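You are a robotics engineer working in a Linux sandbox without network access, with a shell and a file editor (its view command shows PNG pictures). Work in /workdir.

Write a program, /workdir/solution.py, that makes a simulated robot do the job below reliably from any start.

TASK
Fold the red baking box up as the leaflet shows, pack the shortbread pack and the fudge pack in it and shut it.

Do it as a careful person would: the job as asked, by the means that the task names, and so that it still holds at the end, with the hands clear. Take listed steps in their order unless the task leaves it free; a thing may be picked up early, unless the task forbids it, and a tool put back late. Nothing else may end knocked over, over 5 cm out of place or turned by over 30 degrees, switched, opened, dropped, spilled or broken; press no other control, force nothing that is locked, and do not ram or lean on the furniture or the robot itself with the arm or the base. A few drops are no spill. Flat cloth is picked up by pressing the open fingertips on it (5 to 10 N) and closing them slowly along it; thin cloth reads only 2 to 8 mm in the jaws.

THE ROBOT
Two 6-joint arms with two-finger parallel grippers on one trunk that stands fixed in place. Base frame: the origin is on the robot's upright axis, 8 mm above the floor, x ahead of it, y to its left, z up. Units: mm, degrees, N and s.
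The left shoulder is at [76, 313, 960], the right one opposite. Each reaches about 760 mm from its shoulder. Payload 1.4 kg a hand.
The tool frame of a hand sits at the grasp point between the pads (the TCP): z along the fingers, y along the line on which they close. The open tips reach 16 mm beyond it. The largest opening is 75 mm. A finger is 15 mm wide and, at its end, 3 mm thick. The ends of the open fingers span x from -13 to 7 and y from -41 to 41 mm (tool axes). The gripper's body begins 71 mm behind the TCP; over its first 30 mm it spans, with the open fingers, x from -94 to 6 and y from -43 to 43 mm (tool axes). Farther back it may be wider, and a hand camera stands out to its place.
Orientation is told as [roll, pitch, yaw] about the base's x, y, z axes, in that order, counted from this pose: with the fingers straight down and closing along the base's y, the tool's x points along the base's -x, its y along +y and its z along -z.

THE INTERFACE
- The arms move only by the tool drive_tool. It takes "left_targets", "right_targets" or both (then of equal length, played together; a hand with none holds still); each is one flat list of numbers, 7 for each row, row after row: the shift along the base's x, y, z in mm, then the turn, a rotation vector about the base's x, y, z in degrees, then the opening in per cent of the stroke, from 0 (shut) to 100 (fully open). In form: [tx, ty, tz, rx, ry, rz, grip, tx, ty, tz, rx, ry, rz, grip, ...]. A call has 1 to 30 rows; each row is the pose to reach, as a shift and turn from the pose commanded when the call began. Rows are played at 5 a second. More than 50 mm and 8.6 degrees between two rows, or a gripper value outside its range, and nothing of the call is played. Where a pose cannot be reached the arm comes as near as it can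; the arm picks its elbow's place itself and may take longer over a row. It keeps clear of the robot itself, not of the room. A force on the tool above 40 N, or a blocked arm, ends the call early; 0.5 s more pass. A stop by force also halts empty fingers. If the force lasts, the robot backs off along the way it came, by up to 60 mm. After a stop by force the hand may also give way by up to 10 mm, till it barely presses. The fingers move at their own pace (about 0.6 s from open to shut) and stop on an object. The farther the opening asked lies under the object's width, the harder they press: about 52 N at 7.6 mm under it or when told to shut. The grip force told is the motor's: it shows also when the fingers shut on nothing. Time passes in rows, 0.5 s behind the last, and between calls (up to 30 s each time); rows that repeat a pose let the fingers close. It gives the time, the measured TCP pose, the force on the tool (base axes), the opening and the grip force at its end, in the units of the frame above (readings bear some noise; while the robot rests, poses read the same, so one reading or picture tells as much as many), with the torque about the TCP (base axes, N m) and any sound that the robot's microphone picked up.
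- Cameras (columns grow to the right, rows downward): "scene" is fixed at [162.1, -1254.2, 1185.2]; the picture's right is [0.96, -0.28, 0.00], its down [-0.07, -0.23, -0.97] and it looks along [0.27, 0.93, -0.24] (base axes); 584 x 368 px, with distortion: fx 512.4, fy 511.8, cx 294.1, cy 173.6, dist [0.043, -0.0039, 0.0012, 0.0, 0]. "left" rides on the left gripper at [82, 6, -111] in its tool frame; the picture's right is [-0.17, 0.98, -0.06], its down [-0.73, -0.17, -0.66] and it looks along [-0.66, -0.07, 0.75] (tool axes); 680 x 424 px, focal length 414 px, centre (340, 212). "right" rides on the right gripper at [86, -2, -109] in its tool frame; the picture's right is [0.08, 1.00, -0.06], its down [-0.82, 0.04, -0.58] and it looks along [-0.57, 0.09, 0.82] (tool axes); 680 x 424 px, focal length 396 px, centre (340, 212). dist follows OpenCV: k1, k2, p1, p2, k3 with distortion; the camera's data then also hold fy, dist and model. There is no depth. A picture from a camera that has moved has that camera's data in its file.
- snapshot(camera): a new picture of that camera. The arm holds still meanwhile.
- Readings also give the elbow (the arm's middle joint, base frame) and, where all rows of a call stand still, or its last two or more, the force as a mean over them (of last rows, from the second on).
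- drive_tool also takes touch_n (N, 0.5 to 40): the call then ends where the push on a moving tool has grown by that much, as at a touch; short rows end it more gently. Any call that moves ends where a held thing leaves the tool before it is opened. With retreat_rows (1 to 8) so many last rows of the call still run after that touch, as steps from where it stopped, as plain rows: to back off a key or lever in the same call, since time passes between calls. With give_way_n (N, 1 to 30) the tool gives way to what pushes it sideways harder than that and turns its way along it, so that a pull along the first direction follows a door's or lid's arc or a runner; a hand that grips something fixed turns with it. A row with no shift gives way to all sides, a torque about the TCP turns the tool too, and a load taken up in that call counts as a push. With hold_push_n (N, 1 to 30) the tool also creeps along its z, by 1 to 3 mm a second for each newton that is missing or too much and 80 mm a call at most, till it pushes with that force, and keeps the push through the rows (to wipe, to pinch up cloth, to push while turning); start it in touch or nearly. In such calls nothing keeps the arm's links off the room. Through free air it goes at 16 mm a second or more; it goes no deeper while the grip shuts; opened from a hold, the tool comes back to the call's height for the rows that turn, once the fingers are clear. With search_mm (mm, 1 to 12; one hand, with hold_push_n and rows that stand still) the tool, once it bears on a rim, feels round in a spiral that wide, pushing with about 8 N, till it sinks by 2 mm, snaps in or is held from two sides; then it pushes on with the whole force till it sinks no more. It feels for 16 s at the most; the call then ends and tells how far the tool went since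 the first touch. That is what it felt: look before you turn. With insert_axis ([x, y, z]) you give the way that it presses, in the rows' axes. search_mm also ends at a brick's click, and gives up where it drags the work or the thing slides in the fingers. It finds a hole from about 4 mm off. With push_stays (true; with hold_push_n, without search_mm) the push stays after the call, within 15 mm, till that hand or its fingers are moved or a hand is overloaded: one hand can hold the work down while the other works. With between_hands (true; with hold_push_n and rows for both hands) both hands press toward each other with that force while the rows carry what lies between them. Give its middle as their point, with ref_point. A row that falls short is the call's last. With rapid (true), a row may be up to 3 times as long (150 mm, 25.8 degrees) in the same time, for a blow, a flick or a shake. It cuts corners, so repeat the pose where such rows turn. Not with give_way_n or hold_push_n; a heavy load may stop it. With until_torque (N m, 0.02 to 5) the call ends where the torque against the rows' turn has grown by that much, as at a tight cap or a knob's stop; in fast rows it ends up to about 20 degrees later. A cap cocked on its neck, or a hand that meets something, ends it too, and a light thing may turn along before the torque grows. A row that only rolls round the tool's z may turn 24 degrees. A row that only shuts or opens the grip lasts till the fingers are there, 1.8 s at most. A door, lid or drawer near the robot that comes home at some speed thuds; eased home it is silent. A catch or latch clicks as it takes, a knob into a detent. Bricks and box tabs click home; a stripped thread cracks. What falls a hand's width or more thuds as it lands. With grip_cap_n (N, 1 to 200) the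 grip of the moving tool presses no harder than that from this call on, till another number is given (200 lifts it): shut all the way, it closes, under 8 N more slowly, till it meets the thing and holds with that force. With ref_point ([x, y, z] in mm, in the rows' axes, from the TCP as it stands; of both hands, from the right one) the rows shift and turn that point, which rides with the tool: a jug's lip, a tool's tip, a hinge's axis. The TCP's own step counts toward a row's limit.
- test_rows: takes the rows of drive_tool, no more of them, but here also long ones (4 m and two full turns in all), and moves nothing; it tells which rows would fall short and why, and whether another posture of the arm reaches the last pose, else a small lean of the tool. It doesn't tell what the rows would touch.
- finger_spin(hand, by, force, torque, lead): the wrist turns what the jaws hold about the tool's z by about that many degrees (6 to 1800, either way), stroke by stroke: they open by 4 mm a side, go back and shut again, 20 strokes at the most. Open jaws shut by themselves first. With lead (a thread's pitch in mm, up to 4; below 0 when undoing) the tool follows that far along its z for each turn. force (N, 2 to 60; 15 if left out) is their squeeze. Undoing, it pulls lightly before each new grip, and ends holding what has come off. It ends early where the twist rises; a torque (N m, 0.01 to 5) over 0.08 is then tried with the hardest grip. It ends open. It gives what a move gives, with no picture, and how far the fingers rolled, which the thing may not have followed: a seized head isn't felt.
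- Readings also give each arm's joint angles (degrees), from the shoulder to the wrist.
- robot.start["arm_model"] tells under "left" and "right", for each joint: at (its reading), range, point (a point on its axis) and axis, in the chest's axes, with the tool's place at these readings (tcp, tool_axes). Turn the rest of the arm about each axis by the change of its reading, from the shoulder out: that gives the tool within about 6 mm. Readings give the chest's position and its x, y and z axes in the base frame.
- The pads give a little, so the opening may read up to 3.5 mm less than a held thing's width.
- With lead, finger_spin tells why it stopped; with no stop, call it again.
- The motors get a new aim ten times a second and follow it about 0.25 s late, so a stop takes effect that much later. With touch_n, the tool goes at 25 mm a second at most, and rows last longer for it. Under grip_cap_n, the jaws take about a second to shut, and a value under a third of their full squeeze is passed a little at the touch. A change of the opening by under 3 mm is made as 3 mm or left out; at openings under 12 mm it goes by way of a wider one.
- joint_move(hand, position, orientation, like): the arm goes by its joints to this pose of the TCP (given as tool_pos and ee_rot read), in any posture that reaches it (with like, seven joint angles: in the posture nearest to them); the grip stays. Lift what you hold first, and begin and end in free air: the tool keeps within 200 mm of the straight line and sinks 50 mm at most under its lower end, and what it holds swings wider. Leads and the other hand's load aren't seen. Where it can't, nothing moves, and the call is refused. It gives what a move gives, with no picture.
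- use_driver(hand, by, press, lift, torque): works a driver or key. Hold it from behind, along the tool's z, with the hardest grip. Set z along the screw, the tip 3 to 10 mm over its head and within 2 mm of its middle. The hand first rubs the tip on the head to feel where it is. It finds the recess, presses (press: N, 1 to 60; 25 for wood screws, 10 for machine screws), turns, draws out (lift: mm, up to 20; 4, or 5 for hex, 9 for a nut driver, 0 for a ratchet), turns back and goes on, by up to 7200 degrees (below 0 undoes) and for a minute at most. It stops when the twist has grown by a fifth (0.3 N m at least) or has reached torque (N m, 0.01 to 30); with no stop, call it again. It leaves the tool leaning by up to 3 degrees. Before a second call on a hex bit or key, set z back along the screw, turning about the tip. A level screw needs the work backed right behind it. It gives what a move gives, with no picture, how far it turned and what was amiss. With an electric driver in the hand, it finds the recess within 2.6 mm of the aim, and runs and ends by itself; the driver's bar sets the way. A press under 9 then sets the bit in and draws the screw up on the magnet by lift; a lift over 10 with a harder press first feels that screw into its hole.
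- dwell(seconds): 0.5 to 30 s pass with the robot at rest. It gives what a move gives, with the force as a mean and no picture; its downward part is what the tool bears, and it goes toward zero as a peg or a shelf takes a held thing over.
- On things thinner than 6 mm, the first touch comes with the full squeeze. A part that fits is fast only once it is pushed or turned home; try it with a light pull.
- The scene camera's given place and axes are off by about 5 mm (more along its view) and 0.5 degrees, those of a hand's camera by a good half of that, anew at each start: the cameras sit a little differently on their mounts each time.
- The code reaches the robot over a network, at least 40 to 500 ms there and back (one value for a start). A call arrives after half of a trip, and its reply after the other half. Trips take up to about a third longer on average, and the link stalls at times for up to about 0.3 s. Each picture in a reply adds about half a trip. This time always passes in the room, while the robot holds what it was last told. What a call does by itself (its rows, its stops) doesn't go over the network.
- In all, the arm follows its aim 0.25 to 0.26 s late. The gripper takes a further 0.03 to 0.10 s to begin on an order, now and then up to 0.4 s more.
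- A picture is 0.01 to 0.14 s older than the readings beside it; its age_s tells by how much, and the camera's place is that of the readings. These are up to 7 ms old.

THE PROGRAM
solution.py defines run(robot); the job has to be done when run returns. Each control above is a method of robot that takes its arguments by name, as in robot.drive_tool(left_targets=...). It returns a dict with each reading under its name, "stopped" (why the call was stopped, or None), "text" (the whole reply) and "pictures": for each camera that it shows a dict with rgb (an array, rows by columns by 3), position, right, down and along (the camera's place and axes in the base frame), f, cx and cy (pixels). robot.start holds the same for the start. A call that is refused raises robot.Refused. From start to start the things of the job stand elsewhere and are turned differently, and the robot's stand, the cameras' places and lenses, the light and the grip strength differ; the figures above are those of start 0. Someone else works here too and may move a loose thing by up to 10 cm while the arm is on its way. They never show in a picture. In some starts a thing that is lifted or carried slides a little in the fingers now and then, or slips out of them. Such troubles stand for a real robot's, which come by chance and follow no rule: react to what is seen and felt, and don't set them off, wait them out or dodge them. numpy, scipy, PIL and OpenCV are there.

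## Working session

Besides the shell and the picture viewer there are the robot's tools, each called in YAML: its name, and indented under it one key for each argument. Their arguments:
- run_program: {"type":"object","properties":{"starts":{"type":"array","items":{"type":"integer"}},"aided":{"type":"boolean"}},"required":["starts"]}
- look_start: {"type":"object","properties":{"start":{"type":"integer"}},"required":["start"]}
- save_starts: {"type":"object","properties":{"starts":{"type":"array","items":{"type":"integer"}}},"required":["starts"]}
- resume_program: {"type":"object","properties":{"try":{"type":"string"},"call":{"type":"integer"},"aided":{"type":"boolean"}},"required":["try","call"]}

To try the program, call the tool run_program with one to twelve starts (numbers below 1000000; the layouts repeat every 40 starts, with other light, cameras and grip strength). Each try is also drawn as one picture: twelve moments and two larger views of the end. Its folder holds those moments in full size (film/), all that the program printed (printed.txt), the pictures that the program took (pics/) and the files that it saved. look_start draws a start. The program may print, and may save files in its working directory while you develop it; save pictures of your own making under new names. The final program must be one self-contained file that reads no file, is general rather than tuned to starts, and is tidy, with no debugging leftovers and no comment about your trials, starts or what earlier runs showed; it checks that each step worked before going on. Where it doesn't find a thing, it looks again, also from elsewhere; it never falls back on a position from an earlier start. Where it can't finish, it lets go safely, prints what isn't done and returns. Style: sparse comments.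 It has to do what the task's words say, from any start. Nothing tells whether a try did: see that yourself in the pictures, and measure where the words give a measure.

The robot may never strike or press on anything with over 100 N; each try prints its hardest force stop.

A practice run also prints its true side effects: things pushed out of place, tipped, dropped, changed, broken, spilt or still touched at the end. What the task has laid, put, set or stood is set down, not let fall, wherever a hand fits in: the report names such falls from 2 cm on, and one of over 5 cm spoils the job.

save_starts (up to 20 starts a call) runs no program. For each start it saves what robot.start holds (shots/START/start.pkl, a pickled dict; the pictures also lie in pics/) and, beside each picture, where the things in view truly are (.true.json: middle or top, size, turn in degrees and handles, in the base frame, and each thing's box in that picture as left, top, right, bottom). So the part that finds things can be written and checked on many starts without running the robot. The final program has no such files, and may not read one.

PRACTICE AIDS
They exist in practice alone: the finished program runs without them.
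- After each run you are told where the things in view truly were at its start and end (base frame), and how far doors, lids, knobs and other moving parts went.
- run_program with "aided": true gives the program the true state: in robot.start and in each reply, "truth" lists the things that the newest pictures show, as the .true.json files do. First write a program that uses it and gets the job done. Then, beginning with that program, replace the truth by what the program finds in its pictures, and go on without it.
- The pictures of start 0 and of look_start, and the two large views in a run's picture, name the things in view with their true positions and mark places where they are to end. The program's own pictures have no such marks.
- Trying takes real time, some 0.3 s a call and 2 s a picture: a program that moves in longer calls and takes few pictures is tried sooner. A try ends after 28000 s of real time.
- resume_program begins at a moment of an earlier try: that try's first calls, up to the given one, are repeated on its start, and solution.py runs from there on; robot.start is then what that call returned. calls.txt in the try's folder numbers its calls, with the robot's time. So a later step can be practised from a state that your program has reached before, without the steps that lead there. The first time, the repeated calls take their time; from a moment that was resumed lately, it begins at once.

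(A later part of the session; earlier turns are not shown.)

```bash
cd /workdir && cat src/a_math.py src/b_box.py src/c_camera.py
```

```text
from contextlib import suppress

import cv2
import numpy as np
from scipy import ndimage
from scipy.optimize import least_squares, minimize
from scipy.spatial.transform import Rotation

HANDS = ('left', 'right')
SIDE = {'left': 1, 'right': -1}
OTHER = {'left': 'right', 'right': 'left'}
X, Y, Z = np.eye(3)
DOWN = np.diag([-1., 1., -1.])


# ---------------------------------------------------------------- geometry

def unit(v):
    v = np.asarray(v, float)
    return v / np.maximum(np.linalg.norm(v, axis=-1, keepdims=True), 1e-9)


def rot(v):
    return Rotation.from_rotvec(np.asarray(v, float), degrees=True).as_matrix()


def rotvec(R):
    return Rotation.from_matrix(R).as_rotvec(degrees=True)


def sin(a):
    return np.sin(np.radians(a))


def cos(a):
    return np.cos(np.radians(a))


def atan2(y, x):
    return np.degrees(np.arctan2(y, x))


def wrap(a):
    return (a + 180) % 360 - 180


def spin(axis, a):
    i, j = (axis + 1) % 3, (axis + 2) % 3
    R = np.eye(3)
    R[i, i] = R[j, j] = cos(a)
    R[j, i] = sin(a)
    R[i, j] = -R[j, i]
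    return R


def from_rpy(rpy):
    return Rotation.from_euler('xyz', rpy, degrees=True).as_matrix() @ DOWN


def to_rpy(R):
    return Rotation.from_matrix(R @ DOWN).as_euler('xyz', degrees=True)


# ---------------------------------------------------------------- arm kinematics

LOW = np.array([-148., -88, 16, -88, 2, -118])
HIGH = np.array([148., 118, 175, 88, 178, 118])


def shoulder(hand):
    return np.array([60., 300 * SIDE[hand], 960])


def forward(hand, q):
    """Tool position and axes, then the axis and a point of every joint."""
    s = SIDE[hand]
    p, R, axes, points = shoulder(hand), np.eye(3), [], []
    for link, axis, angle in (((0, 0, 0), 2, -s * q[0]), ((20, 0, 0), 1, q[1]), ((0, 0, 264), 1, q[2] - 90),
                              ((245, 0, 60), 1, q[3] - 90), ((0, 0, -74), 0, s * (q[4] - 90)), ((0, 0, 0), 2, s * q[5])):
        p = p + R @ link
        axes.append(R[:, axis])
        points.append(p)
        R = R @ spin(axis, angle)
    R = R @ DOWN
    return p + R @ [44, 0, 166.3], R, np.array(axes) * [[-s], [1], [1], [1], [s], [s]], np.array(points)


def inverse(hand, p, R):
    """Joint angles for tool poses, and their margin to the limits (below 0: out of reach)."""
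    s = SIDE[hand]
    t, x = R[..., 2], R[..., 0]
    w = p - 166.3 * t - 44 * x - shoulder(hand)
    az = atan2(w[..., 1], w[..., 0])
    (tu, tn), (xu, xn) = ((v[..., 0] * cos(az) + v[..., 1] * sin(az), v[..., 1] * cos(az) - v[..., 0] * sin(az)) for v in (t, x))
    pitch, lean = atan2(tu, t[..., 2]) % 360, atan2(tn, np.hypot(tu, t[..., 2]))
    r, z = np.hypot(w[..., 0], w[..., 1]) - 74 * sin(pitch) - 20, w[..., 2] - 74 * cos(pitch)
    span = np.hypot(r, z)
    bend = np.degrees(np.arccos(np.clip((span ** 2 - 264 ** 2 - 252.24 ** 2) / (2 * 264 * 252.24), -1, 1)))
    q2, q3 = atan2(r, z) - atan2(252.24 * sin(bend), 264 + 252.24 * cos(bend)), bend + 13.76
    roll = atan2((xu * sin(pitch) + x[..., 2] * cos(pitch)) * sin(lean) - xn * cos(lean), xu * cos(pitch) - x[..., 2] * sin(pitch))
    q = np.stack([-s * az, q2, q3, pitch - q2 - q3, 90 + s * lean, s * roll], -1)
    return q, np.minimum(np.minimum(q - LOW, HIGH - q).min(-1), (516.2 - span) / 2)


# ---------------------------------------------------------------- the box

def both_halves(half):
    return half + [(-x, y) for x, y in half[::-1]]


def blank_panels():
    """name: parent, a point of the crease, the way out across it, outline. The lid lies toward +y."""
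    panels = {
        'base': (None, None, None, both_halves([(86.5, -91.6), (86.5, 91.6)])),
        'front': ('base', (0, -91.6), (0, -1), both_halves([(87.8, -139.6), (87.8, -91.6)])),
        'rim': ('front', (0, -139.6), (0, -1), both_halves([(84, -146.5), (84, -139.6)])),
        'inner': ('rim', (0, -146.5), (0, -1), both_halves([(30, -190.8), (32, -193.8), (65, -193.8), (67, -190.8), (80.9, -190.8), (83.6, -146.5)])),
        'back': ('base', (0, 91.6), (0, 1), both_halves([(86.4, 91.6), (86.4, 139.7)])),
        'lid': ('back', (0, 139.7), (0, 1), both_halves([(82, 139.7), (82, 312.5)])),
        'flap': ('lid', (0, 312.5), (0, 1), both_halves([(77.3, 312.5), (65.4, 352.2)]))}
    for s, side in ((-1, 'left'), (1, 'right')):
        for name, parent, point, out, outline in (
                ('side', 'base', (86.5, 0), (1, 0), [(86.5, -88.1), (134.2, -88.1), (134.2, 88.1), (86.5, 88.1)]),
                ('front ear', side + ' side', (111, -88.1), (0, -1), [(89.3, -146.6), (122.3, -146.6), (132.3, -126.8), (132.3, -88.1), (89.3, -88.1)]),
                ('back ear', side + ' side', (111, 88.1), (0, 1), [(89.3, 88.1), (132.3, 88.1), (132.3, 124.2), (122.2, 144.2), (89.3, 144.2)]),
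                ('wing', 'lid', (82, 240), (1, 0), [(82, 146), (93, 149.4), (104.4, 160.3), (113.5, 174.3), (121.7, 190.5), (121.7, 290.5), (82, 306.1)])):
            panels[f'{side} {name}'] = (parent, (s * point[0], point[1]), (s * out[0], out[1]), [(s * x, y) for x, y in outline[::s]])
    return panels


PANELS = blank_panels()
CREASES = list(PANELS)[1:]
SLOTS = [[(s * x, y) for x, y in [(31, -86), (31, -81.4), (66.5, -81.4), (66.5, -86)][::s]] for s in (-1, 1)]
HALF_CARD = 1.5


def label_blank():
    labels = np.full((2400, 1200), -1, np.int8)
    for value, outline in [(i, panel[3]) for i, panel in enumerate(PANELS.values())] + [(-1, slot) for slot in SLOTS]:
        cv2.fillPoly(labels, [np.round((np.array(outline) + [150, 220]) * 4).astype(np.int32)], value)
    return labels


LABELS = label_blank()


def panel_at(flat):
    return LABELS[np.clip((flat[..., 1] + 220) * 4 + .5, 0, 2399).astype(int), np.clip((flat[..., 0] + 150) * 4 + .5, 0, 1199).astype(int)]


def edge_samples(outline, step=4.):
    points, normals = [], []
    corners = np.c_[outline, np.zeros(len(outline))]
    for a, b in zip(corners, np.roll(corners, -1, 0)):
        length = np.linalg.norm(b - a)
        if length > 8:
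            for s in np.linspace(3, length - 3, int(length / step)):
                points.append(a + (b - a) * s / length)
                normals.append(np.cross(b - a, Z) / length)
    return np.reshape(points, (-1, 3)), np.reshape(normals, (-1, 3))


def blank_edges():
    parts = [(i, *edge_samples(panel[3])) for i, panel in enumerate(PANELS.values())] + [(0, *edge_samples(slot)) for slot in SLOTS]
    return np.concatenate([[i] * len(p) for i, p, _ in parts]), np.vstack([p for _, p, _ in parts]), np.vstack([n for _, _, n in parts])


EDGE_PANEL, EDGE_POINT, EDGE_NORMAL = blank_edges()
EDGE_CUT = panel_at(EDGE_POINT + .7 * EDGE_NORMAL) < 0


def hangs_on(name, crease):
    return name is not None and (name == crease or hangs_on(PANELS[name][0], crease))


HANGS = np.array([[hangs_on(name, crease) for crease in CREASES] for name in PANELS])


class Box:
    """The box at a pose (origin in the middle of the base's card) with given crease angles."""

    def __init__(self, origin, R, angles):
        self.origin, self.R, self.angle = np.array(origin, float), R, dict(angles)
        self.frames = {'base': (R, self.origin)}
        for name in CREASES:
            parent, point, out, _ = PANELS[name]
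            point = np.array([*point, 0.])
            fold = spin(1, -out[0] * self.angle[name]) if out[0] else spin(0, out[1] * self.angle[name])
            Rp, op = self.frames[parent]
            self.frames[name] = (Rp @ fold, op + Rp @ (point - fold @ point))

    @property
    def yaw(self):
        return atan2(self.R[1, 0], self.R[0, 0])

    def folded(self, angles):
        return Box(self.origin, self.R, {**self.angle, **angles})

    def placed(self, x, y, yaw):
        return Box([x, y, self.origin[2]], spin(2, yaw), self.angle)

    def at(self, x, y, z=0., panel='base'):
        R, o = self.frames[panel]
        return o + R @ [x, y, z]

    def crease(self, name):
        """Its middle, the way out across it in the parent's plane, and its axis."""
        parent, point, out, _ = PANELS[name]
        R = self.frames[parent][0]
        return self.at(*point, panel=parent), R @ [*out, 0], R @ [out[1], -out[0], 0]

    def first_hit(self, eye, points):
        """How far along each ray from eye to points (1: at the point) the first card face lies."""
        nearest = np.full(len(points), np.inf)
        for i, (R, o) in enumerate(self.frames.values()):
            e, d = (eye - o) @ R, (points - eye) @ R
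            t = (np.sign(e[2]) * HALF_CARD - e[2]) / np.where(abs(d[:, 2]) < 1e-6, 1e-6, d[:, 2])
            hit = (t > 0) & (panel_at(e + d * t[:, None]) == i)
            nearest = np.where(hit, np.minimum(nearest, t), nearest)
        return nearest

    def edges(self, eye):
        """Samples along the rims of the faces turned to the eye: points, outward normals, face normals."""
        R, o = (np.array(v)[EDGE_PANEL] for v in zip(*self.frames.values()))
        points = np.einsum('nij,nj->ni', R, EDGE_POINT) + o
        face = R[:, :, 2] * np.sign(((eye - points) * R[:, :, 2]).sum(1))[:, None]
        return points + HALF_CARD * face, np.einsum('nij,nj->ni', R, EDGE_NORMAL), face

    def walls(self):
        """Points on the panels that stand up."""
        points = np.vstack([self.edges(self.origin)[0] - depth * Z for depth in (0, 9, 18, 27, 36)])
        return points[points[:, 2] > self.origin[2] + 10]

    def shadow(self, eye, half, step):
        """What the box covers of its level as seen from eye, on a grid about its origin."""
        n = round(half / step)
        cover = np.zeros((2 * n + 1, 2 * n + 1), np.uint8)
        for (R, o), panel in zip(self.frames.values(), PANELS.values()):
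            rays = np.array(panel[3]) @ R[:, :2].T + o - eye
            spots = eye - self.origin + rays * (self.origin[2] - eye[2]) / np.minimum(rays[:, 2:], -20)
            cv2.fillPoly(cover, [np.round((spots[:, 1::-1] / step + n) * 8).astype(np.int32)], 1, shift=3)
        return cover


# ---------------------------------------------------------------- cameras

class Camera:
    def __init__(self, pic, eye=None, axes=None):
        self.pic = pic
        self.eye = np.array(pic['position'], float) if eye is None else eye
        self.axes = np.column_stack([pic['right'], pic['down'], pic['along']]) if axes is None else axes
        self.focal = np.array([pic['f'], pic.get('fy') or pic['f']])
        self.centre = np.array([pic['cx'], pic['cy']])
        self.size = np.array(pic['rgb'].shape[1::-1])

    def corrected(self, error, pivot):
        R = rot(error[:3])
        return Camera(self.pic, R @ (self.eye - pivot) + pivot + error[3:], R @ self.axes)

    def distort(self, xy):
        if self.pic.get('dist') is None:
            return xy
        k1, k2, p1, p2, k3 = self.pic['dist']
        x, y = xy[..., 0], xy[..., 1]
        r = np.minimum(x * x + y * y, 1.2)
        return np.stack([x * k + 2 * p1 * x * y + p2 * (r + 2 * x * x), y * k + p1 * (r + 2 * y * y) + 2 * p2 * x * y], -1)

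    def depth(self, points):
        return (points - self.eye) @ self.axes[:, 2]

    def project(self, points):
        d = (points - self.eye) @ self.axes
        return self.distort(d[..., :2] / np.maximum(d[..., 2:], 1.)) * self.focal + self.centre

    def sees(self, points, border=4):
        uv = self.project(points)
        return (self.depth(points) > 40) & (uv > border).all(-1) & (uv < self.size - 1 - border).all(-1)

    def normals(self, points, along, outward):
        """Pixels of points on lines, and the lines' normals in the picture."""
        uv = self.project(points)
        n = unit((self.project(points + along) - uv)[:, ::-1] * [1, -1])
        return uv, n * np.where(((self.project(points + outward) - uv) * n).sum(1) < 0, -1, 1)[:, None]

    def top_view(self, image, grid):
        """The image's values at a grid of points, and where it shows them at a useful angle."""
        uv = self.project(grid).astype(np.float32)
        return cv2.remap(image, uv, None, cv2.INTER_LINEAR), self.sees(grid) & (unit(self.eye - grid)[..., 2] > .2)


def level_grid(middle, half, step):
    x, y = (np.arange(-round(h / step), round(h / step) + 1) * step for h in np.broadcast_to(half, 2))
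    return np.stack(np.broadcast_arrays(x[:, None], y, 0.), -1) + middle


def correlate(image, template):
    return cv2.matchTemplate(np.float32(image), np.float32(template), cv2.TM_CCORR)


def sample(image, uv, order=1):
    return ndimage.map_coordinates(image, [uv[..., 1], uv[..., 0]], order=order, mode='nearest')


def peaks(response, weight=1.):
    """For each row the place of its best peak, between samples, and its height."""
    k = (response * weight)[:, 1:-1].argmax(1) + 1
    a, b, c = (response[np.arange(len(k)), k + d] for d in (-1, 0, 1))
    return k + np.clip(.5 * (a - c) / np.minimum(a - 2 * b + c, -1e-9), -1, 1), b


FINGER_END = np.array([[-19.1, 0, 0], [-4.8, 0, 16], [6.1, 0, 15.7], [6.1, 2.7, 15.7], [6.1, 7.6, -12]])


def mount_error(pic, p, R, width):
    """Shift (tool axes) of a hand camera from its given place, told by where it sees the fingertips."""
    cam = Camera(pic)
    red = cv2.GaussianBlur(pic['rgb'][..., 0].astype(np.float32), (0, 0), .8)
    gy, gx = np.gradient(np.sqrt(red))
    shifts = np.mgrid[-35:36, -35:36].reshape(2, -1, 1).transpose(1, 2, 0)
    found = []
    for s in (1, -1):
        corners = (FINGER_END + [0, width / 2, 0]) * [1, s, 1] @ R.T + p
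        marks = [(a + (b - a) * f, unit(b - a)) for a, b, n, inset in zip(corners, corners[1:], (10, 10, 4, 20), (.15, .15, .35, .15))
                 for f in np.linspace(inset, 1 - inset, n)]
        points, along = map(np.array, zip(*marks))
        uv = cam.project(points)
        n = unit((cam.project(points + along) - uv)[:, ::-1] * [s, -s])
        contrast = sample(gx, uv + shifts, 0) * n[:, 0] + sample(gy, uv + shifts, 0) * n[:, 1]
        uv = uv + shifts[np.tanh(2 * contrast).sum(1).argmax()]
        profile = sample(red, uv[:, None] + n[:, None] * np.arange(-3, 3.1, .5)[:, None], 3)
        found.append((points, uv + n * (peaks(np.gradient(profile, axis=1))[0] / 2 - 3)[:, None], n))
    points, seen, n = map(np.vstack, zip(*found))
    fit = least_squares(lambda d: np.r_[2 * ((cam.project(points - R @ d) - seen) * n).sum(1), d / 3], np.zeros(3), loss='soft_l1')
    return fit.x, np.percentile(abs(fit.fun), 75) / 2


class View:
    """A picture prepared for finding the red card."""

    def __init__(self, name, cam, q=None, load=0.):
        self.name, self.cam, self.q, self.load = name, cam, q, load
        rgb = cv2.GaussianBlur(cam.pic['rgb'].astype(np.float32), (0, 0), .7)
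        self.light = np.log(rgb + 8)
        self.tone = self.light[..., 0] - self.light[..., 1]
        self.red = rgb[..., 0] - 1.35 * rgb[..., 1]
        grey = (self.tone < .3) & (self.light[..., 1] - self.light[..., 2] < .3) & (self.tone > -.15) & (rgb.max(2) < 135)
        self.dark = cv2.morphologyEx(grey.astype(np.uint8), cv2.MORPH_OPEN, np.ones((9, 9), np.uint8))
        self.hidden = cv2.dilate(self.dark, np.ones((13, 13), np.uint8))
        wood = np.median(np.r_[self.tone[(self.hidden == 0) & (self.tone < .6)], .3])
        self.busy = np.tanh(cv2.blur(abs(self.tone - cv2.blur(self.tone, (9, 9))), (9, 9)) / .06)
        self.card = np.clip((self.tone - np.clip(wood + .26, .45, .65)) / .1, -1, 1) * (self.hidden == 0)

    def hide(self, points):
        cv2.fillConvexPoly(self.hidden, cv2.convexHull(np.int32(self.cam.project(points))), 1)
        self.card *= self.hidden == 0

    def open_edges(self, cam, box):
        """The edge samples, their places and normals in the picture, and which of them can be seen."""
        points, out, face = box.edges(cam.eye)
        uv, n = cam.normals(points, np.cross(face, out), out)
        ok = cam.sees(points) & (box.first_hit(cam.eye, points - out) > .995) & (sample(self.hidden, uv, 0) == 0)
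        return points, face, uv, n, ok

    def rims(self, cam, box):
        """The samples at which a red face should border on something that is not red."""
        points, face, uv, n, ok = self.open_edges(cam, box)
        pixel = cam.depth(points)[:, None] / cam.focal[0]
        beside = points + n @ cam.axes[:, :2].T * pixel * 3
        cut_width = ((cam.project(points - 2 * HALF_CARD * face) - uv) * n).sum(1)
        ok &= (unit(cam.eye - points) * face).sum(1) > .12
        ok &= np.isinf(box.first_hit(cam.eye, beside)) | (EDGE_CUT & (cut_width > 1.5) & (panel_at(EDGE_POINT + 4 * EDGE_NORMAL) < 0))
        return np.flatnonzero(ok), points[ok], uv[ok], n[ok]

    def search(self, uv, n, reach):
        steps = np.arange(-reach - 1, reach + 1.1, .5)
        profile = sample(self.red, uv[:, None] + n[:, None] * steps[:, None])
        fall = -ndimage.gaussian_filter1d(profile, 1.2 if reach < 8 else 3, axis=1, order=1, mode='nearest')
        k, height = peaks(fall, np.exp(-.5 * (steps / reach) ** 2))
        return steps[0] + k / 2, height > 2

    def steps(self, uv, n):
        """From -0.5 where the picture is even across these lines to 0.5 where it has a clear step."""
        across = uv[:, None] + n[:, None] * np.arange(-2., 2.1)[:, None]
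        profiles = np.stack([sample(self.light[..., c], across) for c in (0, 1)])
        return np.tanh(abs(profiles[..., 2:] - profiles[..., :-2]).max((0, 2)) / .1) - .5
```

```bash
cd /workdir && cat src/d_track.py src/e_arms.py src/f_room.py
```

```text
# ---------------------------------------------------------------- what is where

TIP = np.array([.6, 0, 16])
PLACE, TILT, YAW = np.arange(3), np.arange(3, 5), 5
ANGLE = {name: 6 + i for i, name in enumerate(CREASES)}
ERRORS = {'scene': np.arange(20, 26), 'left': np.arange(26, 53), 'right': np.arange(53, 80)}
# Of an arm: joint offsets, bending per N m, turn and shift of its foot, turn of its camera, the local rest.
ARM_MEAN = np.r_[np.zeros(6), .03, .03, .05, .55, .85, .5, 0, -.8, 0, np.zeros(12)]
ARM_SPREAD = np.r_[.8, 1, .8, 3.5, 2, 2.5, .01, .03, .04, .3, .4, .3, .3, .4, .3, 12, 5, 3, .35, .35, .35, .15, .15, .15, .8, .8, .8]


def weight_torques(hand, q):
    _, R, axes, at = forward(hand, q)
    masses = ((1, 1.3, (at[1] + at[2]) / 2), (2, .9, (at[2] + at[3]) / 2), (3, .45, at[4] + axes[4] * 50 * SIDE[hand]),
              (4, .35, at[4] + R[:, 2] * 10), (5, .75, at[4] + R[:, 2] * 75))
    return np.array([sum(np.cross(c - at[j], -.00981 * m * Z) @ axes[j] for link, m, c in masses if link >= j) for j in range(6)])


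def twist(axes, points, pivot):
    """Turn and shift at the pivot for a degree about each axis."""
    return np.vstack([axes.T, np.radians(np.cross(axes, pivot - points)).T])


class Tracker:
    """A Kalman filter over the box's pose, its creases and the errors of the arms and cameras."""

    def __init__(self):
        self.x = np.r_[np.zeros(26), ARM_MEAN, ARM_MEAN]
        self.P = np.diag(np.r_[20, 20, 12, .1, .1, 4, np.full(14, .3), .5, .5, .5, 6, 6, 6, ARM_SPREAD, ARM_SPREAD] ** 2)
        self.posture = {}

    @property
    def box(self):
        return Box(self.x[PLACE], rot([*self.x[TILT], 0]) @ spin(2, self.x[YAW]), {name: self.x[i] for name, i in ANGLE.items()})

    def doubt(self, index):
        return np.sqrt(self.P[index, index])

    def expect(self, name, angle, spread):
        i = ANGLE[name]
        self.P[i] = self.P[:, i] = 0
        self.x[i], self.P[i, i] = angle, spread ** 2

    def unsettle(self, shift, turn, creases=0.):
        for i, spread in ((0, shift), (1, shift), (YAW, turn), *((i, creases * (abs(self.x[i]) > 5) + .1) for i in ANGLE.values())):
            self.P[i, i] += spread ** 2

    def true_pose(self, hand, q, load=0.):
        """Where the point between the fingertips truly is at these readings, and how that depends on the arm's errors."""
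        e, foot = self.x[ERRORS[hand]], shoulder(hand)
        torque = weight_torques(hand, q) + load
        p, R, axes, points = forward(hand, q + e[:6] + e[6:12] * torque)
        tip = p + R @ TIP
        joints = twist(axes, points, tip)
        slope = np.hstack([joints, joints * torque, twist(np.eye(3), foot, tip), np.eye(6)[:, 3:], twist(R.T, tip, tip), np.eye(6)])
        return rot(e[12:15]) @ (tip - foot) + foot + e[15:18] + e[24:], rot(e[12:15] + e[21:24]) @ R, slope

    def joints_for(self, hand, tip, R):
        """The readings at which the unloaded hand truly has this pose, and their margin."""
        e, foot = self.x[ERRORS[hand]], shoulder(hand)
        R = rot(-e[12:15] - e[21:24]) @ R
        q, margin = inverse(hand, rot(-e[12:15]) @ (tip - foot - e[15:18] - e[24:]) + foot - R @ TIP, R)
        read = q - e[:6]
        read = read - e[6:12] * weight_torques(hand, read)
        return read, min(np.minimum(read - LOW, HIGH - read).min(), margin if q[2] < LOW[2] else np.inf)

    def camera(self, view):
        if view.name == 'scene':
            error = self.x[ERRORS['scene']]
            return view.cam.corrected(error, view.cam.eye), view.cam.eye, np.eye(6)
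        p, R, _, _ = forward(view.name, view.q)
        tip, true_R, slope = self.true_pose(view.name, view.q, view.load)
        turn = rotvec(true_R @ rot(self.x[ERRORS[view.name]][18:21]) @ R.T)
        return view.cam.corrected(np.r_[turn, tip - p - R @ TIP], p + R @ TIP), tip, slope

    def moved(self, hand, q):
        """The local part of an arm's error fades as the arm leaves the posture in which it was seen."""
        keep = np.exp(-np.linalg.norm(q - self.posture.get(hand, q)) / 40)
        local = ERRORS[hand][21:]
        self.x[local] *= keep
        self.P[local] *= keep
        self.P[:, local] *= keep
        self.P[local, local] += (1.02 - keep ** 2) * ARM_SPREAD[21:] ** 2
        self.posture[hand] = q

    def touch(self, hand, q, load, point, height):
        """Takes in that this point of the hand lies at a height above the base."""
        box, (tip, _, slope) = self.box, self.true_pose(hand, q, load)
        row = np.zeros(len(self.x))
        row[ERRORS[hand]] = np.r_[np.radians(np.cross(point - tip, Z)), Z] @ slope
        row[:6] = -np.r_[Z, np.radians(np.cross(point - box.origin, Z))]
        miss, spread = height - (point - box.origin) @ box.R[:, 2], row @ self.P @ row + .5
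        if miss ** 2 < 12 * spread + 4:
            gain = self.P @ row / spread
            self.x, self.P = self.x + gain * miss, self.P - np.outer(gain, gain) * spread

    def edge_equations(self, view, reach, guess=None):
        """How the edges in the view move with the state, and how far off they are found, or lie on a guessed box."""
        box = self.box
        cam, pivot, slope = self.camera(view)
        index, points, uv, n = view.rims(cam, guess or box)
        pull = np.stack([((cam.project(points + e) - uv) * n).sum(1) * 10 for e in .1 * np.eye(3)], 1)
        A = np.zeros((len(index), len(self.x)))
        A[:, :6] = np.hstack([pull, np.radians(np.cross(points - (guess or box).origin, pull))])
        A[:, ERRORS[view.name]] = -np.hstack([np.radians(np.cross(points - pivot, pull)), pull]) @ slope
        if guess:
            return A, A[:, :6] @ [*(guess.origin - box.origin), 0, 0, wrap(guess.yaw - box.yaw)], np.ones(len(index), bool)
        for k, name in enumerate(CREASES):
            middle, _, axis = box.crease(name)
            A[:, ANGLE[name]] = HANGS[EDGE_PANEL[index], k] * np.radians(np.cross(points - middle, pull) @ axis)
        return (A, *view.search(uv, n, reach))

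    def fit(self, view, guess=None):
        """Fits the box's edges to a picture; gives how many were found, how many were expected, and the surprise."""
        prior, trust = self.x.copy(), np.linalg.inv(self.P)
        for reach in (20, 28, 20) * bool(guess) + (14, 10, 7, 5, 4, 3, 3):
            A, miss, found = self.edge_equations(view, reach / (2 if view.name == 'scene' and reach > 6 else 1), guess)
            scale = max(.6, reach / 5)
            weight = found / (1 + (not guess) * (miss / scale) ** 2) / (2.5 * scale) ** 2
            information = trust + A.T @ (A * weight[:, None])
            self.x, guess = self.x + np.linalg.solve(information, A.T @ (weight * miss) + trust @ (prior - self.x)), None
        self.P = np.linalg.inv(information)
        return (found & (abs(miss) < 1.5)).sum(), len(miss), (self.x - prior) @ trust @ (self.x - prior)

    def match(self, views, reach, turns, inertia=0.):
        """The box at the place within reach, and the turn, at which it covers the most red and the least else."""
        box, step, half = self.box, 4., 420
        shifts = level_grid(0, reach, step)
        score = -inertia * np.hypot(np.linalg.norm(shifts, axis=2), 3 * turns[:, None, None])
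        for view in views:
            cam = self.camera(view)[0]
            red = np.prod(cam.top_view(view.card, level_grid(box.origin, half + reach, step)), 0)
            score += [correlate(red, box.placed(*box.origin[:2], box.yaw + turn).shadow(cam.eye, half, step)) for turn in turns]
        k, i, j = np.unravel_index(score.argmax(), score.shape)
        return box.placed(*(box.origin + shifts[i, j])[:2], box.yaw + turns[k])

    def follow(self, view):
        """Takes in a picture, in which the box may have moved; gives the count of its edges found, 0 if it does not fit."""
        x, P = self.x, self.P
        guess = self.match([view], 128, np.arange(-24, 25, 3), .5)
        best = (0, 0, x, P)
        for start, slack in ((None, 0), (guess, 0), (guess, 1)):
            self.x, self.P = x.copy(), P.copy()
            self.unsettle(40 * slack, 8 * slack)
            found, expected, surprise = self.fit(view, start)
            merit = found - .3 * (expected - found) - surprise / 2 - 15 * slack
            if found > max(20, .5 * expected) and merit > best[0]:
                best = (merit, found, self.x, self.P)
        _, found, self.x, self.P = best
        return found

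    def gauge(self, view, name, angles):
        """The one of these angles of a crease at which its panels fit the picture best."""
        box, cam = self.box, self.camera(view)[0]
        own = HANGS[EDGE_PANEL, CREASES.index(name)] & EDGE_CUT
        red = np.prod(cam.top_view(view.card, level_grid(box.origin, 420, 3.)), 0)

        def score(folds):
            trial = box.folded(folds)
            _, _, uv, n, ok = view.open_edges(cam, trial)
            return view.steps(uv[ok & own], n[ok & own]).sum() + (red * trial.shadow(cam.eye, 420, 3.)).sum() / 25
        splayed = {ear: 0 for ear in CREASES if PANELS[ear][0] == name and box.angle[ear] < -10}
        return max(({**ears, name: angle} for angle in angles for ears in [{}] + [splayed] * bool(splayed)), key=score)[name]


# ---------------------------------------------------------------- moving the arms

STIFFNESS = np.radians([75., 80, 80, 10, 10, 10])
FRICTION = np.array([.25, .75, .55, .45, .35, .4])
STROKE = 75.
UNCAPPED = 200


class Unfinished(Exception):
    pass


class Blocked(Unfinished):
    pass


class Aim:
    """A true hand pose, given by a fingertip (finger +1 or -1) or the point between them, and the force it exerts there."""

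    def __init__(self, point, R, width, finger=0, force=(0, 0, 0), tighter=0.):
        self.point, self.R, self.width, self.finger, self.tighter = np.array(point, float), R, width, finger, tighter
        self.force = np.array(force, float)
        self.tip = self.point - R[:, 1] * finger * width / 2

    def but(self, shift=(0, 0, 0), **changes):
        return Aim(**{'point': self.point + shift, 'R': self.R, 'width': self.width, 'finger': self.finger,
                      'force': self.force, 'tighter': self.tighter, **changes})

    def toward(self, other, f):
        def mix(a, b):
            return a + (b - a) * f
        return Aim(mix(self.point, other.point), rot(f * rotvec(other.R @ self.R.T)) @ self.R,
                   mix(self.width, other.width), mix(self.finger, other.finger), mix(self.force, other.force), mix(self.tighter, other.tighter))


class Arm:
    def __init__(self, hand, tracker, readings):
        self.hand, self.tracker = hand, tracker
        self.read(readings)
        self.order, self.grip = self.q.copy(), self.width
        self.lead, self.extra = np.zeros(6), np.zeros(6)
        self.aim, self.halted, self.cap = None, False, UNCAPPED

    def halt(self):
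        """Takes the joint order from the motors' torques, after a call that was cut short."""
        p, _, axes, points = forward(self.hand, self.q)
        self.order = self.q - (np.cross(axes, p - points) @ self.wrench[:3] / 1000 + axes @ self.wrench[3:]) / STIFFNESS
        self.lead, self.extra, self.aim, self.halted = np.zeros(6), np.zeros(6), None, True

    def read(self, readings):
        self.p, self.R = np.array(readings[self.hand + '_tool_pos'], float), from_rpy(readings[self.hand + '_ee_rot'])
        self.q, self.posture = inverse(self.hand, self.p, self.R)[0], list(readings[self.hand + '_joint angles'])
        self.wrench = np.r_[readings[self.hand + '_contact_force'], readings[self.hand + '_wrist_torque']]
        self.width, self.squeeze = readings[self.hand + '_width'], readings[self.hand + '_grasp_force']

    @property
    def load(self):
        """The torques that the surroundings put on the joints, told by how far these give."""
        return STIFFNESS * (self.q + self.lead - self.order)

    def now(self, finger=0):
        tip, R, _ = self.tracker.true_pose(self.hand, self.q, self.load)
        return Aim(tip + R[:, 1] * finger * self.width / 2, R, self.width, finger)

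    def levers(self, q, aim):
        p, R, axes, points = forward(self.hand, q)
        return np.cross(axes, p + R @ TIP + aim.point - aim.tip - points) / 1000

    def force(self, finger=0):
        """The force that the fingertip exerts."""
        doubt = STIFFNESS * FRICTION
        return np.linalg.lstsq(self.levers(self.q, self.now(finger)) / doubt[:, None], -self.load / doubt, rcond=None)[0]

    def give(self, q, aim):
        bending = self.tracker.x[ERRORS[self.hand]][6:12]
        return self.levers(q, aim) @ aim.force * (1 / STIFFNESS + bending)

    def orders(self, aims):
        """Joint orders that make up for the joints' softness and friction along these aims."""
        q, rows = self.tracker.joints_for(self.hand, self.now().tip, self.now().R)[0], []
        for aim in aims:
            before, q = q, self.tracker.joints_for(self.hand, aim.tip, aim.R)[0]
            self.lead = np.clip(self.lead + 15 * (q - before), -FRICTION, FRICTION)
            rows.append((q + self.give(q, aim) + self.lead + self.extra, aim.width - aim.tighter))
        self.aim = aims[-1]
        return rows


class Rig:
    """The robot, moved and seen in true coordinates."""

    def __init__(self, robot):
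        self.robot, self.tracker = robot, Tracker()
        self.arms = {hand: Arm(hand, self.tracker, robot.start) for hand in HANDS}
        self.mount = dict.fromkeys(HANDS, np.zeros(3))
        self.clicks = 0

    def view(self, name, pic=None):
        cam = Camera(pic or self.robot.snapshot(camera=name)['pictures'][name])
        if name == 'scene':
            return View(name, cam)
        arm = self.arms[name]
        cam.eye = cam.eye + arm.R @ self.mount[name]
        self.tracker.moved(name, arm.q)
        return View(name, cam, arm.q, arm.load)

    def play(self, orders, **options):
        """Plays rows of (joint order, opening) for one hand or both; False if a squeezed thing slipped out."""
        rows = {hand: [(self.arms[hand].order, self.arms[hand].grip)] for hand in orders}
        for step in zip(*orders.values()):
            step = [(np.clip(q, LOW + .5, HIGH - .5), width) for q, width in step]
            poses = [(forward(hand, rows[hand][-1][0]), forward(hand, q)) for hand, (q, _) in zip(orders, step)]
            n = int(max(max(np.linalg.norm(b[0] - a[0]) / 46, np.linalg.norm(rotvec(b[1] @ a[1].T)) / 7.6) for a, b in poses)) + 1
            for hand, (q, width) in zip(orders, step):
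                before = rows[hand][-1][0]
                rows[hand] += [(before + (q - before) * (k + 1) / n, width) for k in range(n)]
        for hand in orders:
            self.arms[hand].cap = options.get('grip_cap_n', self.arms[hand].cap)
        done, count = 1, len(rows[hand])
        while done < count:
            begin = {hand: forward(hand, self.arms[hand].order) for hand in orders}
            targets, turned, first = {hand + '_targets': [] for hand in orders}, 0, done
            while done < min(count, first + 30) and turned < 80:
                for hand, (p0, R0, _, _) in begin.items():
                    arm = self.arms[hand]
                    arm.order, arm.grip = rows[hand][done]
                    p, R, _, _ = forward(hand, arm.order)
                    turn = rotvec(R @ R0.T)
                    turned = max(turned, np.linalg.norm(turn))
                    targets[hand + '_targets'] += map(float, (*(p - p0), *turn, np.clip(100 * arm.grip / STROKE, 0, 100)))
                done += 1
            reply = self.heard(self.robot.drive_tool(**targets, **options))
            if reply['stopped'] or any('out of reach' in key for key in reply):
                waiting = {hand: arm.aim for hand, arm in self.arms.items() if hand not in orders and arm.aim}
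                for hand in HANDS if reply['stopped'] else orders:
                    self.arms[hand].halt()
                if 'left the tool' not in str(reply['stopped']):
                    raise Blocked(reply['stopped'] or 'a pose is out of reach')
                for hand, aim in waiting.items():
                    self.move(hand, aim)
                return False
        return True

    def realign(self, hand):
        """After a halt the commanded pose is known only roughly; an absolute move in free air sets it anew."""
        arm = self.arms[hand]
        arm.order, arm.halted = np.clip(arm.q, LOW + 2, HIGH - 2), False
        p, R, _, _ = forward(hand, arm.order)
        try:
            self.heard(self.robot.joint_move(hand=hand, position=p.tolist(), orientation=to_rpy(R).tolist(), like=arm.posture))
        except self.robot.Refused:
            arm.halt()

    def heard(self, reply):
        for arm in self.arms.values():
            arm.read(reply)
        self.clicks += str(reply.get('heard')).count('click')
        return reply

    def move(self, hand, *aims, step=12., **options):
        """Straight lines through the aims, step mm a row."""
        arm = self.arms[hand]
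        path = [arm.aim or arm.now().but(width=arm.grip)]
        if options.get('grip_cap_n') == UNCAPPED:
            path = [path[0].but(width=arm.width, tighter=0)]
        for aim in aims:
            last = path[-1]
            n = int(max(np.linalg.norm(aim.tip - last.tip) / step, np.linalg.norm(rotvec(aim.R @ last.R.T)) / min(7.5, step),
                        np.linalg.norm(aim.force - last.force) / 6)) + 1
            path += [last.toward(aim, (k + 1) / n) for k in range(n)]
        return self.play({hand: arm.orders(path[1:])}, **options)

    def close_on(self, hand, aim, cap):
        for rows in (6, 3, 3):
            self.move(hand, *[aim] * rows, grip_cap_n=cap)
            if self.arms[hand].squeeze > 3:
                return

    def settle(self, hand, tolerance=1., tries=3, limit=4.):
        """Corrects the order till the hand is at its aim, with at most limit newtons more."""
        arm = self.arms[hand]
        for _ in range(tries):
            aim = arm.aim or arm.now()
            now = arm.now(aim.finger)
            if np.linalg.norm(now.point - aim.point) < tolerance:
                return
            q, at = (self.tracker.joints_for(hand, pose.tip, pose.R)[0] for pose in (aim, now))
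            lead = np.clip(arm.lead + 15 * (q - at), -FRICTION, FRICTION)
            bound = FRICTION + limit * np.linalg.norm(arm.levers(q, aim), axis=1) / STIFFNESS
            arm.extra = np.clip(arm.order + q - at + .7 * (lead - arm.lead) - (q + arm.give(q, aim) + lead), -bound, bound)
            self.play({hand: arm.orders([aim])})

    def feel(self, hand, finger, height):
        arm = self.arms[hand]
        self.tracker.moved(hand, arm.q)
        self.tracker.touch(hand, arm.q, arm.load, arm.now(finger).point, height)

    def travel(self, aims, step=32.):
        """Takes one hand or both straight through free air, turning the way that the joints allow."""
        starts = {hand: self.arms[hand].now() for hand in aims}
        joints = {hand: [self.tracker.joints_for(hand, pose.tip, pose.R)[0] for pose in (starts[hand], aim)] for hand, aim in aims.items()}
        n = 1 + int(max(max(np.linalg.norm(aims[hand].tip - starts[hand].tip), 4.5 * np.linalg.norm(b - a)) for hand, (a, b) in joints.items()) / step)
        orders = {}
        for hand, (a, b) in joints.items():
            self.arms[hand].extra = np.zeros(6)
            start, aim = starts[hand], aims[hand]
            path = [aim.but(point=start.tip + f * (aim.tip - start.tip), finger=0, R=self.tracker.true_pose(hand, a + f * (b - a))[1])
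                    for f in np.linspace(.6 / n, 1 - .3 / n, n)]
            orders[hand] = self.arms[hand].orders(path + [aim])
        return self.play(orders)


# ---------------------------------------------------------------- room for the hands

# Balls that fill a hand: place in tool axes from the fingertips, radius, and the finger that they ride on.
BALLS = np.array([(x, y, -91, 16, 0) for x in (-80, -56, -32, -8) for y in (-36, -12, 12, 36)]
                 + [(-44, 0, -121, 32, 0), (-44, 0, -156, 32, 0), (-44, 0, -191, 38, 0), (90, 0, -134, 18, 0), (40, 0, -131, 10, 0)]
                 + [(x, s * y, z, r, s) for s in (1, -1) for x, y, z, r in (
                     (0, 1, -5, 5), (-5, 3, -18, 8), (-5, 4, -36, 10), (-22, 4, -36, 10), (-6, 8, -62, 13), (-35, 8, -58, 13), (-65, 10, -72, 13))])
RADII = np.r_[BALLS[:, 3], [38] * 4]


def hand_balls(hand, aim):
    q, _ = inverse(hand, aim.tip - aim.R @ TIP, aim.R)
    _, _, _, joints = forward(hand, q)
    forearm = np.linspace(joints[3], joints[2], 5)[:4]
    return np.vstack([(BALLS[:, :3] + np.outer(BALLS[:, 4], Y) * aim.width / 2) @ aim.R.T + aim.tip, forearm])


def gap_to_block(balls, middle, R, half):
    beyond = abs((balls - middle) @ R) - half
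    return (np.linalg.norm(np.maximum(beyond, 0), axis=1) + np.minimum(beyond.max(1), 0) - RADII).min()


def gap_to_trunk(balls):
    return min(gap_to_block(balls, [0, 0, 880], np.eye(3), [145, 420, 40]), gap_to_block(balls, [0, 0, 700], np.eye(3), [70, 70, 900]))


def gap_to_points(balls, points):
    return (np.linalg.norm(balls[:, None] - points, axis=2) - RADII[:, None]).min(initial=np.inf)
```

```bash
cd /workdir && cat src/g_things.py src/h_work.py
```

```text
# ---------------------------------------------------------------- finding the blank, the table's edge and the packs

PACKS = ('shortbread', 'fudge')
UNDERSIDES = {'shortbread': 'tartan', 'fudge': 'plain'}
PACK_HALF = np.array([67.5, 26, 10])
PACK_POINTS = level_grid(0, (66, 22), 22).reshape(-1, 3) * [1, 1.2, 0]
# The redness of the table and of the card, and the likeness that tells a pack on each.
GROUNDS = ((0., .58), (.7, .72))


def find_blank(tracker, views):
    """Sets the tracker on the flat blank; False if the views do not show it."""
    tracker.x[PLACE] = 440, 0, 742
    rough = tracker.match(views, 360, np.arange(0, 360, 5))
    x, P, best = tracker.x, tracker.P, (150, tracker.x, tracker.P)
    for place, yaw in ((rough.origin, rough.yaw), (rough.at(0, 150), rough.yaw + 180)):
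        tracker.x, tracker.P = x.copy(), P.copy()
        tracker.x[PLACE], tracker.x[YAW] = place, yaw
        found = sum(tracker.follow(view) for view in views)
        if found > best[0]:
            best = (found, tracker.x, tracker.P)
    _, tracker.x, tracker.P = best
    return tracker.x is not x


class Pack:
    """A pack, by the middle of its top."""

    def __init__(self, place, yaw, pitch=0., roll=0.):
        self.place, self.yaw, self.pitch, self.roll = np.array(place, float), yaw, pitch, roll
        self.R = spin(2, yaw) @ spin(1, pitch) @ spin(0, roll)
        self.points, self.up = self.place + PACK_POINTS @ self.R.T, self.R[:, 2]

    def gap_to(self, points):
        return np.linalg.norm((self.points[:, None] - points)[..., :2], axis=2).min(initial=np.inf)

    def grasp(self, way, lean, roll, shift):
        blade = way * spin(2, self.yaw) @ X
        point = self.place + self.R @ [way * shift, 0, 5 * abs(sin(lean)) + 32 * abs(sin(roll)) - 16.5]
        return Aim(point, rot((roll + way * self.roll) * blade) @ tool(blade, lean), STROKE)


def pack_pattern(face, ground, yaw, step):
    """The redness (or, of tartan, the busyness) of a pack's face and of the ground round it, and where this pattern counts."""
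    along, across, _ = np.moveaxis(abs(level_grid(0, 84, step) @ spin(2, yaw)), -1, 0)

    def within(length, width):
        return np.clip(np.minimum(length - along, width - across) / step + .5, 0, 1)
    top = within(*PACK_HALF[:2])
    pattern = {'shortbread': .6 * top - .75 * within(55.5, 16.5), 'fudge': -.8 * top + .65 * within(52.5, 26), 'tartan': top, 'plain': -top}[face]
    return pattern + ground * (1 - top), within(*PACK_HALF[:2] + (6 if face in PACKS else 16))


def match_pack(face, ground, view, cam, middle, reach, step, yaws):
    """The best fit of a pack's face within reach of middle, on its level: likeness, place and yaw."""
    grid = level_grid(middle, np.add(reach, 84), step)
    tone, shown = cam.top_view(view.busy if face == 'tartan' else view.tone, grid)
    shown = shown & (cam.top_view(view.dark, grid)[0] == 0)
    tone, best, n = tone * shown, (0., middle, 0.), round(84 / step)
    for yaw in yaws:
        pattern, mask = pack_pattern(face, ground, yaw, step)
        count = np.maximum(correlate(shown, mask), 1)
        t, tt, p, pp, tp = (correlate(a, b * mask) / count for a, b in ((tone, 1), (tone ** 2, 1), (shown, pattern), (shown, pattern ** 2), (tone, pattern)))
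        own = np.average((pattern - np.average(pattern, weights=mask)) ** 2, weights=mask)
        likeness = (tp - t * p) / np.sqrt((abs(tt - t * t) + .004) * np.maximum(pp - p * p, own)) * np.minimum(1, 1.6 * count / mask.sum())
        i, j = np.unravel_index(likeness.argmax(), likeness.shape)
        if likeness[i, j] > best[0]:
            best = (likeness[i, j], grid[i + n, j + n], yaw)
    return best


def find_pack(kind, ground, view, cam, middle, reach):
    _, place, yaw = match_pack(kind, ground, view, cam, middle, reach, 4., np.arange(0, 180, 7.5))
    likeness, place, yaw = match_pack(kind, ground, view, cam, place, 7, 1., yaw + np.arange(-6, 6.1))
    tone, shown = cam.top_view(view.tone, place + level_grid(0, (60, 12), 6) @ spin(2, yaw).T)
    ends, label = tone[::20][shown[::20]], tone[3:-3][shown[3:-3]]
    if not len(ends) or not len(label):
        return 0., place, yaw
    contrast = np.median(ends) - np.median(label)
    return likeness * (contrast > .15 if kind == 'shortbread' else contrast < -.1 and np.median(ends) < .1), place, yaw


def fit_fallen_pack(face, sights, middle):
    """The likeness and pose of a pack that may lean on the box or lie on top of it, from several views and their cameras."""
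    pattern, mask = pack_pattern(face, .35, 0, 3.)
    pattern, flat = pattern[mask > .5], level_grid(0, 84, 3.)[mask > .5]

    def misfit(pose):
        points, scores = (flat @ Pack(pose[:3], *pose[3:]).R.T + pose[:3])[None], []
        for view, cam in sights:
            (tone,), (shown,) = cam.top_view(view.busy if face == 'tartan' else view.tone, points)
            shown &= cam.top_view(view.dark, points)[0][0] == 0
            (tt, tp), (_, pp) = np.cov(tone, pattern, aweights=shown + 1e-6, bias=True)
            scores.append(tp / np.sqrt((tt + .004) * max(pp, pattern.var())) * min(1, 1.6 * shown.mean()))
        return -np.mean(sorted(scores)[-2:])

    def refined(pose):
        return minimize(misfit, pose, method='Nelder-Mead', tol=.05, options={'initial_simplex': pose + 8 * np.eye(7, 6)}).x
    matches = [match_pack(face, .35, view, cam, middle + height * Z, 110, 4., np.arange(0, 180, 7.5)) for view, cam in sights for height in (22, 42, 64)]
    fits = []
    for tilt in ((0, 0), (30, 0), (-30, 0), (0, 35), (0, -35)):
        fits += map(refined, sorted(([*place, yaw + turn, *tilt] for _, place, yaw in matches for turn in (-10, 0, 10)), key=misfit)[:4])
    best = refined(min(fits, key=misfit))
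    return -misfit(best), Pack(best[:3], *best[3:])


class Table:
    """The table's near edge, and how much each of some views looks like its bare top."""

    def __init__(self, tracker, views):
        self.level, self.looks = tracker.box.origin[2] - HALF_CARD, []
        patch = level_grid([460, 0, self.level], (100, 420), 8)
        for view in views:
            cam = tracker.camera(view)[0]
            colour = np.dstack([view.tone / .07, (view.light[..., 1] - view.light[..., 2]) / .1, view.light[..., 1] / .25])
            wood, shown = cam.top_view(colour, patch)
            shown &= cam.top_view(view.card, patch)[0] < 0
            if shown.sum() > 100:
                self.looks.append((view, cam, colour, 1 / (1 + ((colour - np.median(wood[shown], 0)) ** 2).sum(2) / 3)))
        self.crossing, self.yaw = self.find_edge()
        self.origin, self.R = np.array([self.crossing, 0, self.level]), spin(2, self.yaw)

    def find_edge(self):
        """Where the edge crosses y = 0, and its yaw."""
        crossings, yaws, along = np.meshgrid(np.arange(130., 380, 2), np.arange(-18., 18.1, .75), np.arange(-480., 481, 20), indexing='ij')
        points = np.stack([crossings - along * sin(yaws), along * cos(yaws), 0 * along + self.level], -1).reshape(-1, along.shape[2], 3)
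        score = 0
        for view, cam, colour, like in self.looks:
            near = X * np.maximum(cam.depth(points)[..., None] / cam.focal[0] * 2, 4)
            (inner, shown), (outer, _) = (cam.top_view(colour, points + s * near) for s in (1, -1))
            inside, outside = (np.mean([cam.top_view(like, points + s * (near + d * X))[0] for d in (0, 15, 40)], 0) for s in (1, -1))
            shown &= cam.sees(points - near - 40 * X) & (cam.top_view(view.card, points - near)[0] <= 0)
            for height in (845, 920):
                shown &= (points + (cam.eye - points) * (height - self.level) / (cam.eye[2] - self.level))[..., 0] > 158
            score += (shown * np.tanh(np.linalg.norm(inner - outer, axis=2) / 1.5) * (inside - outside)).sum(1)
        return crossings[..., 0].flat[np.argmax(score)], yaws[..., 0].flat[np.argmax(score)]

    def place(self, points):
        """How far behind the edge, and how far along it."""
        return ((points - self.origin) @ self.R)[..., :2]

    def looks_bare(self, points):
        seen = [cam.top_view(like, points[None] * [1, 1, 0] + self.level * Z) for _, cam, _, like in self.looks]
        return np.mean(np.max([like * shown for like, shown in seen], 0) > .5) > .8


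# ---------------------------------------------------------------- moving and looking about the box

def tool(blade, lean=0.):
    """Hand axes with the fingers' broad side toward a level direction, and the wrist leaning away from it."""
    across = np.cross(Z, blade)
    return rot(-lean * across) @ np.column_stack([-blade, across, -Z])


class Plane:
    """An upright plane in the box's frame in which the jaws open. Called, it gives an aim for the leading (+1) or trailing finger."""

    def __init__(self, tracker, origin, ahead, blade, lean=0.):
        self.tracker, self.origin, self.axes = tracker, np.array([*origin[:2], 0.]), np.column_stack([ahead, Z, blade])
        self.R, self.hinge = tool(blade, lean), np.cross(ahead, Z)
        self.leading = np.sign(self.R[:, 1] @ ahead)

    def __call__(self, ahead, up, roll=0., width=0., finger=1, push=0., press=0., aside=0., nudge=0., tighter=0.):
        box = self.tracker.box
        return Aim(box.at(*(self.origin + self.axes @ [ahead, up, aside])), box.R @ rot(roll * self.hinge) @ self.R, width,
                   finger * self.leading, box.R @ self.axes @ [push, -press, nudge], tighter)

    def place(self, point):
        box = self.tracker.box
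        return ((point - box.origin) @ box.R - self.origin) @ self.axes

    def fingertip(self, arm, finger=1):
        return self.place(arm.now(finger * self.leading).point)


# Places of the left hand's fingertips from which to look round, and the way that it faces.
LOOKOUTS = ((380, 190, -90), (340, 400, -75), (260, 460, -30), (350, 220, 60), (400, 340, 60), (420, 180, 40), (260, 170, 60))


class Worker(Rig):
    def __init__(self, robot):
        super().__init__(robot)
        self.away, self.front_hand, self.lid_hand, self.last_view = X, 'right', 'left', None

    @property
    def level(self):
        return self.tracker.x[PLACE[2]] - HALF_CARD

    def angle(self, crease):
        return self.tracker.x[ANGLE[crease]]

    def plane(self, x, y, ahead, lean=0.):
        return Plane(self.tracker, x * self.away + y * Y, ahead, self.away, lean)

    def room(self, hand, aim):
        """Above 0 where the hand reaches this aim with ease and keeps off the trunk."""
        margin = self.tracker.joints_for(hand, aim.tip, aim.R)[1] - 5
        return min(margin, gap_to_trunk(hand_balls(hand, aim)) - 22) if margin > 0 else margin

    def first_within_reach(self, hand, aims):
        return next((aim for aim in aims if self.room(hand, aim) > 0), aims[0])

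    def withdraw(self, hand, height=80.):
        """Lets up, and lifts the hand straight off."""
        arm = self.arms[hand]
        arm.extra = np.zeros(6)
        slack = (arm.aim or arm.now()).but(force=np.zeros(3))
        rise = self.level + height - slack.point[2]
        if rise > 12:
            self.move(hand, slack, slack.but(shift=10 * Z), slack.but(shift=rise * Z), step=25)
        if arm.halted:
            self.realign(hand)

    def go(self, hand, aim):
        self.withdraw(hand)
        self.travel({hand: aim})

    def rest(self, *hands):
        for hand in sorted(hands, key=lambda hand: -self.arms[hand].p[2]):
            aim = Aim([350, 420 * SIDE[hand], self.level + 200], DOWN, STROKE)
            if np.linalg.norm(aim.tip - self.arms[hand].now().tip) > 20:
                self.withdraw(hand, 100)
                self.travel({hand: aim})

    def look_round(self, first=0):
        """Gives the hands' views from one lookout after the other."""
        for x, y, facing in LOOKOUTS[first:] + LOOKOUTS[:first]:
            for hand in HANDS:
                self.withdraw(hand, 130)
            self.travel({hand: Aim([x, y * s, self.level + 235], tool(spin(2, facing * s) @ X, 5), 0) for hand, s in SIDE.items()})
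            yield [self.view(hand) for hand in HANDS]

    def look(self, hand, *creases):
        """Takes a picture into the tracker and gauges these creases in it; False if it does not show the box."""
        tracker, view = self.tracker, self.view(hand)
        self.last_view = view
        tracker.unsettle(1.5, .7, 2)
        for crease in creases:
            tracker.expect(crease, self.angle(crease), 12)
        before = tracker.x.copy(), tracker.P.copy()
        found = tracker.follow(view)
        if creases:
            angles = [tracker.gauge(view, crease, np.arange(-24 * ('ear' in crease), 100, 3)) for crease in creases]
            tracker.x, tracker.P = before
            for crease, angle in zip(creases, angles):
                tracker.expect(crease, angle, 3)
            found = tracker.follow(view)
        return found > 0

    def approach(self, hand, aim, *creases):
        """Goes to an aim that is bound to the box and looks from there; seeks the box anew if it is gone."""
        for _ in range(3):
            before = self.tracker.box
            self.go(hand, aim)
            if not self.look(hand, *creases):
                self.seek_box(hand, *creases)
            elif np.linalg.norm(self.tracker.box.origin - before.origin) < 25:
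                return
            box = self.tracker.box
            aim = aim.but(point=box.at(*(aim.point - before.origin) @ before.R), R=box.R @ before.R.T @ aim.R)
        self.go(hand, aim)

    def seek_box(self, hand, *creases):
        self.withdraw(hand, 220)
        self.tracker.unsettle(15, 5, 8)
        if not any(self.look(name, *creases) for name in (hand, OTHER[hand], 'scene')):
            raise Unfinished('the box is lost from sight')

    def inspect(self, hand, y, *creases):
        """Gauges creases from above the box's middle line, facing the other hand."""
        facing = Y if hand == self.front_hand else -Y
        self.approach(hand, Plane(self.tracker, y * Y, X, facing)(0, 115, 0, 4, 0), *creases)

    def hold(self, hand, at, up=HALF_CARD, roll=0., width=0., press=24.):
        """Presses the box down at the plane's origin, unless the hand does so already."""
        arm = self.arms[hand]
        for k in range(4):
            if arm.aim and arm.aim.force[2] < -press / 2 and abs(at.fingertip(arm, 0) - [0, up, 0]).max() < 16:
                return
            if not k:
                self.rest(*HANDS)
            self.tracker.unsettle(3, 1.5)
            self.approach(hand, at(0, max(90, up + 45), roll, STROKE, 0))
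            self.move(hand, at(0, max(70, up + 25), roll, width, 0), at(0, up + 10, roll, width, 0))
            for forces in ((0, 3, 7), (press,)):
                self.move(hand, *(at(0, up, roll, width, 0, press=force) for force in forces), step=4)
                if up < 5:
                    self.feel(hand, 0, up)
        raise Unfinished('the box cannot be held down')
```

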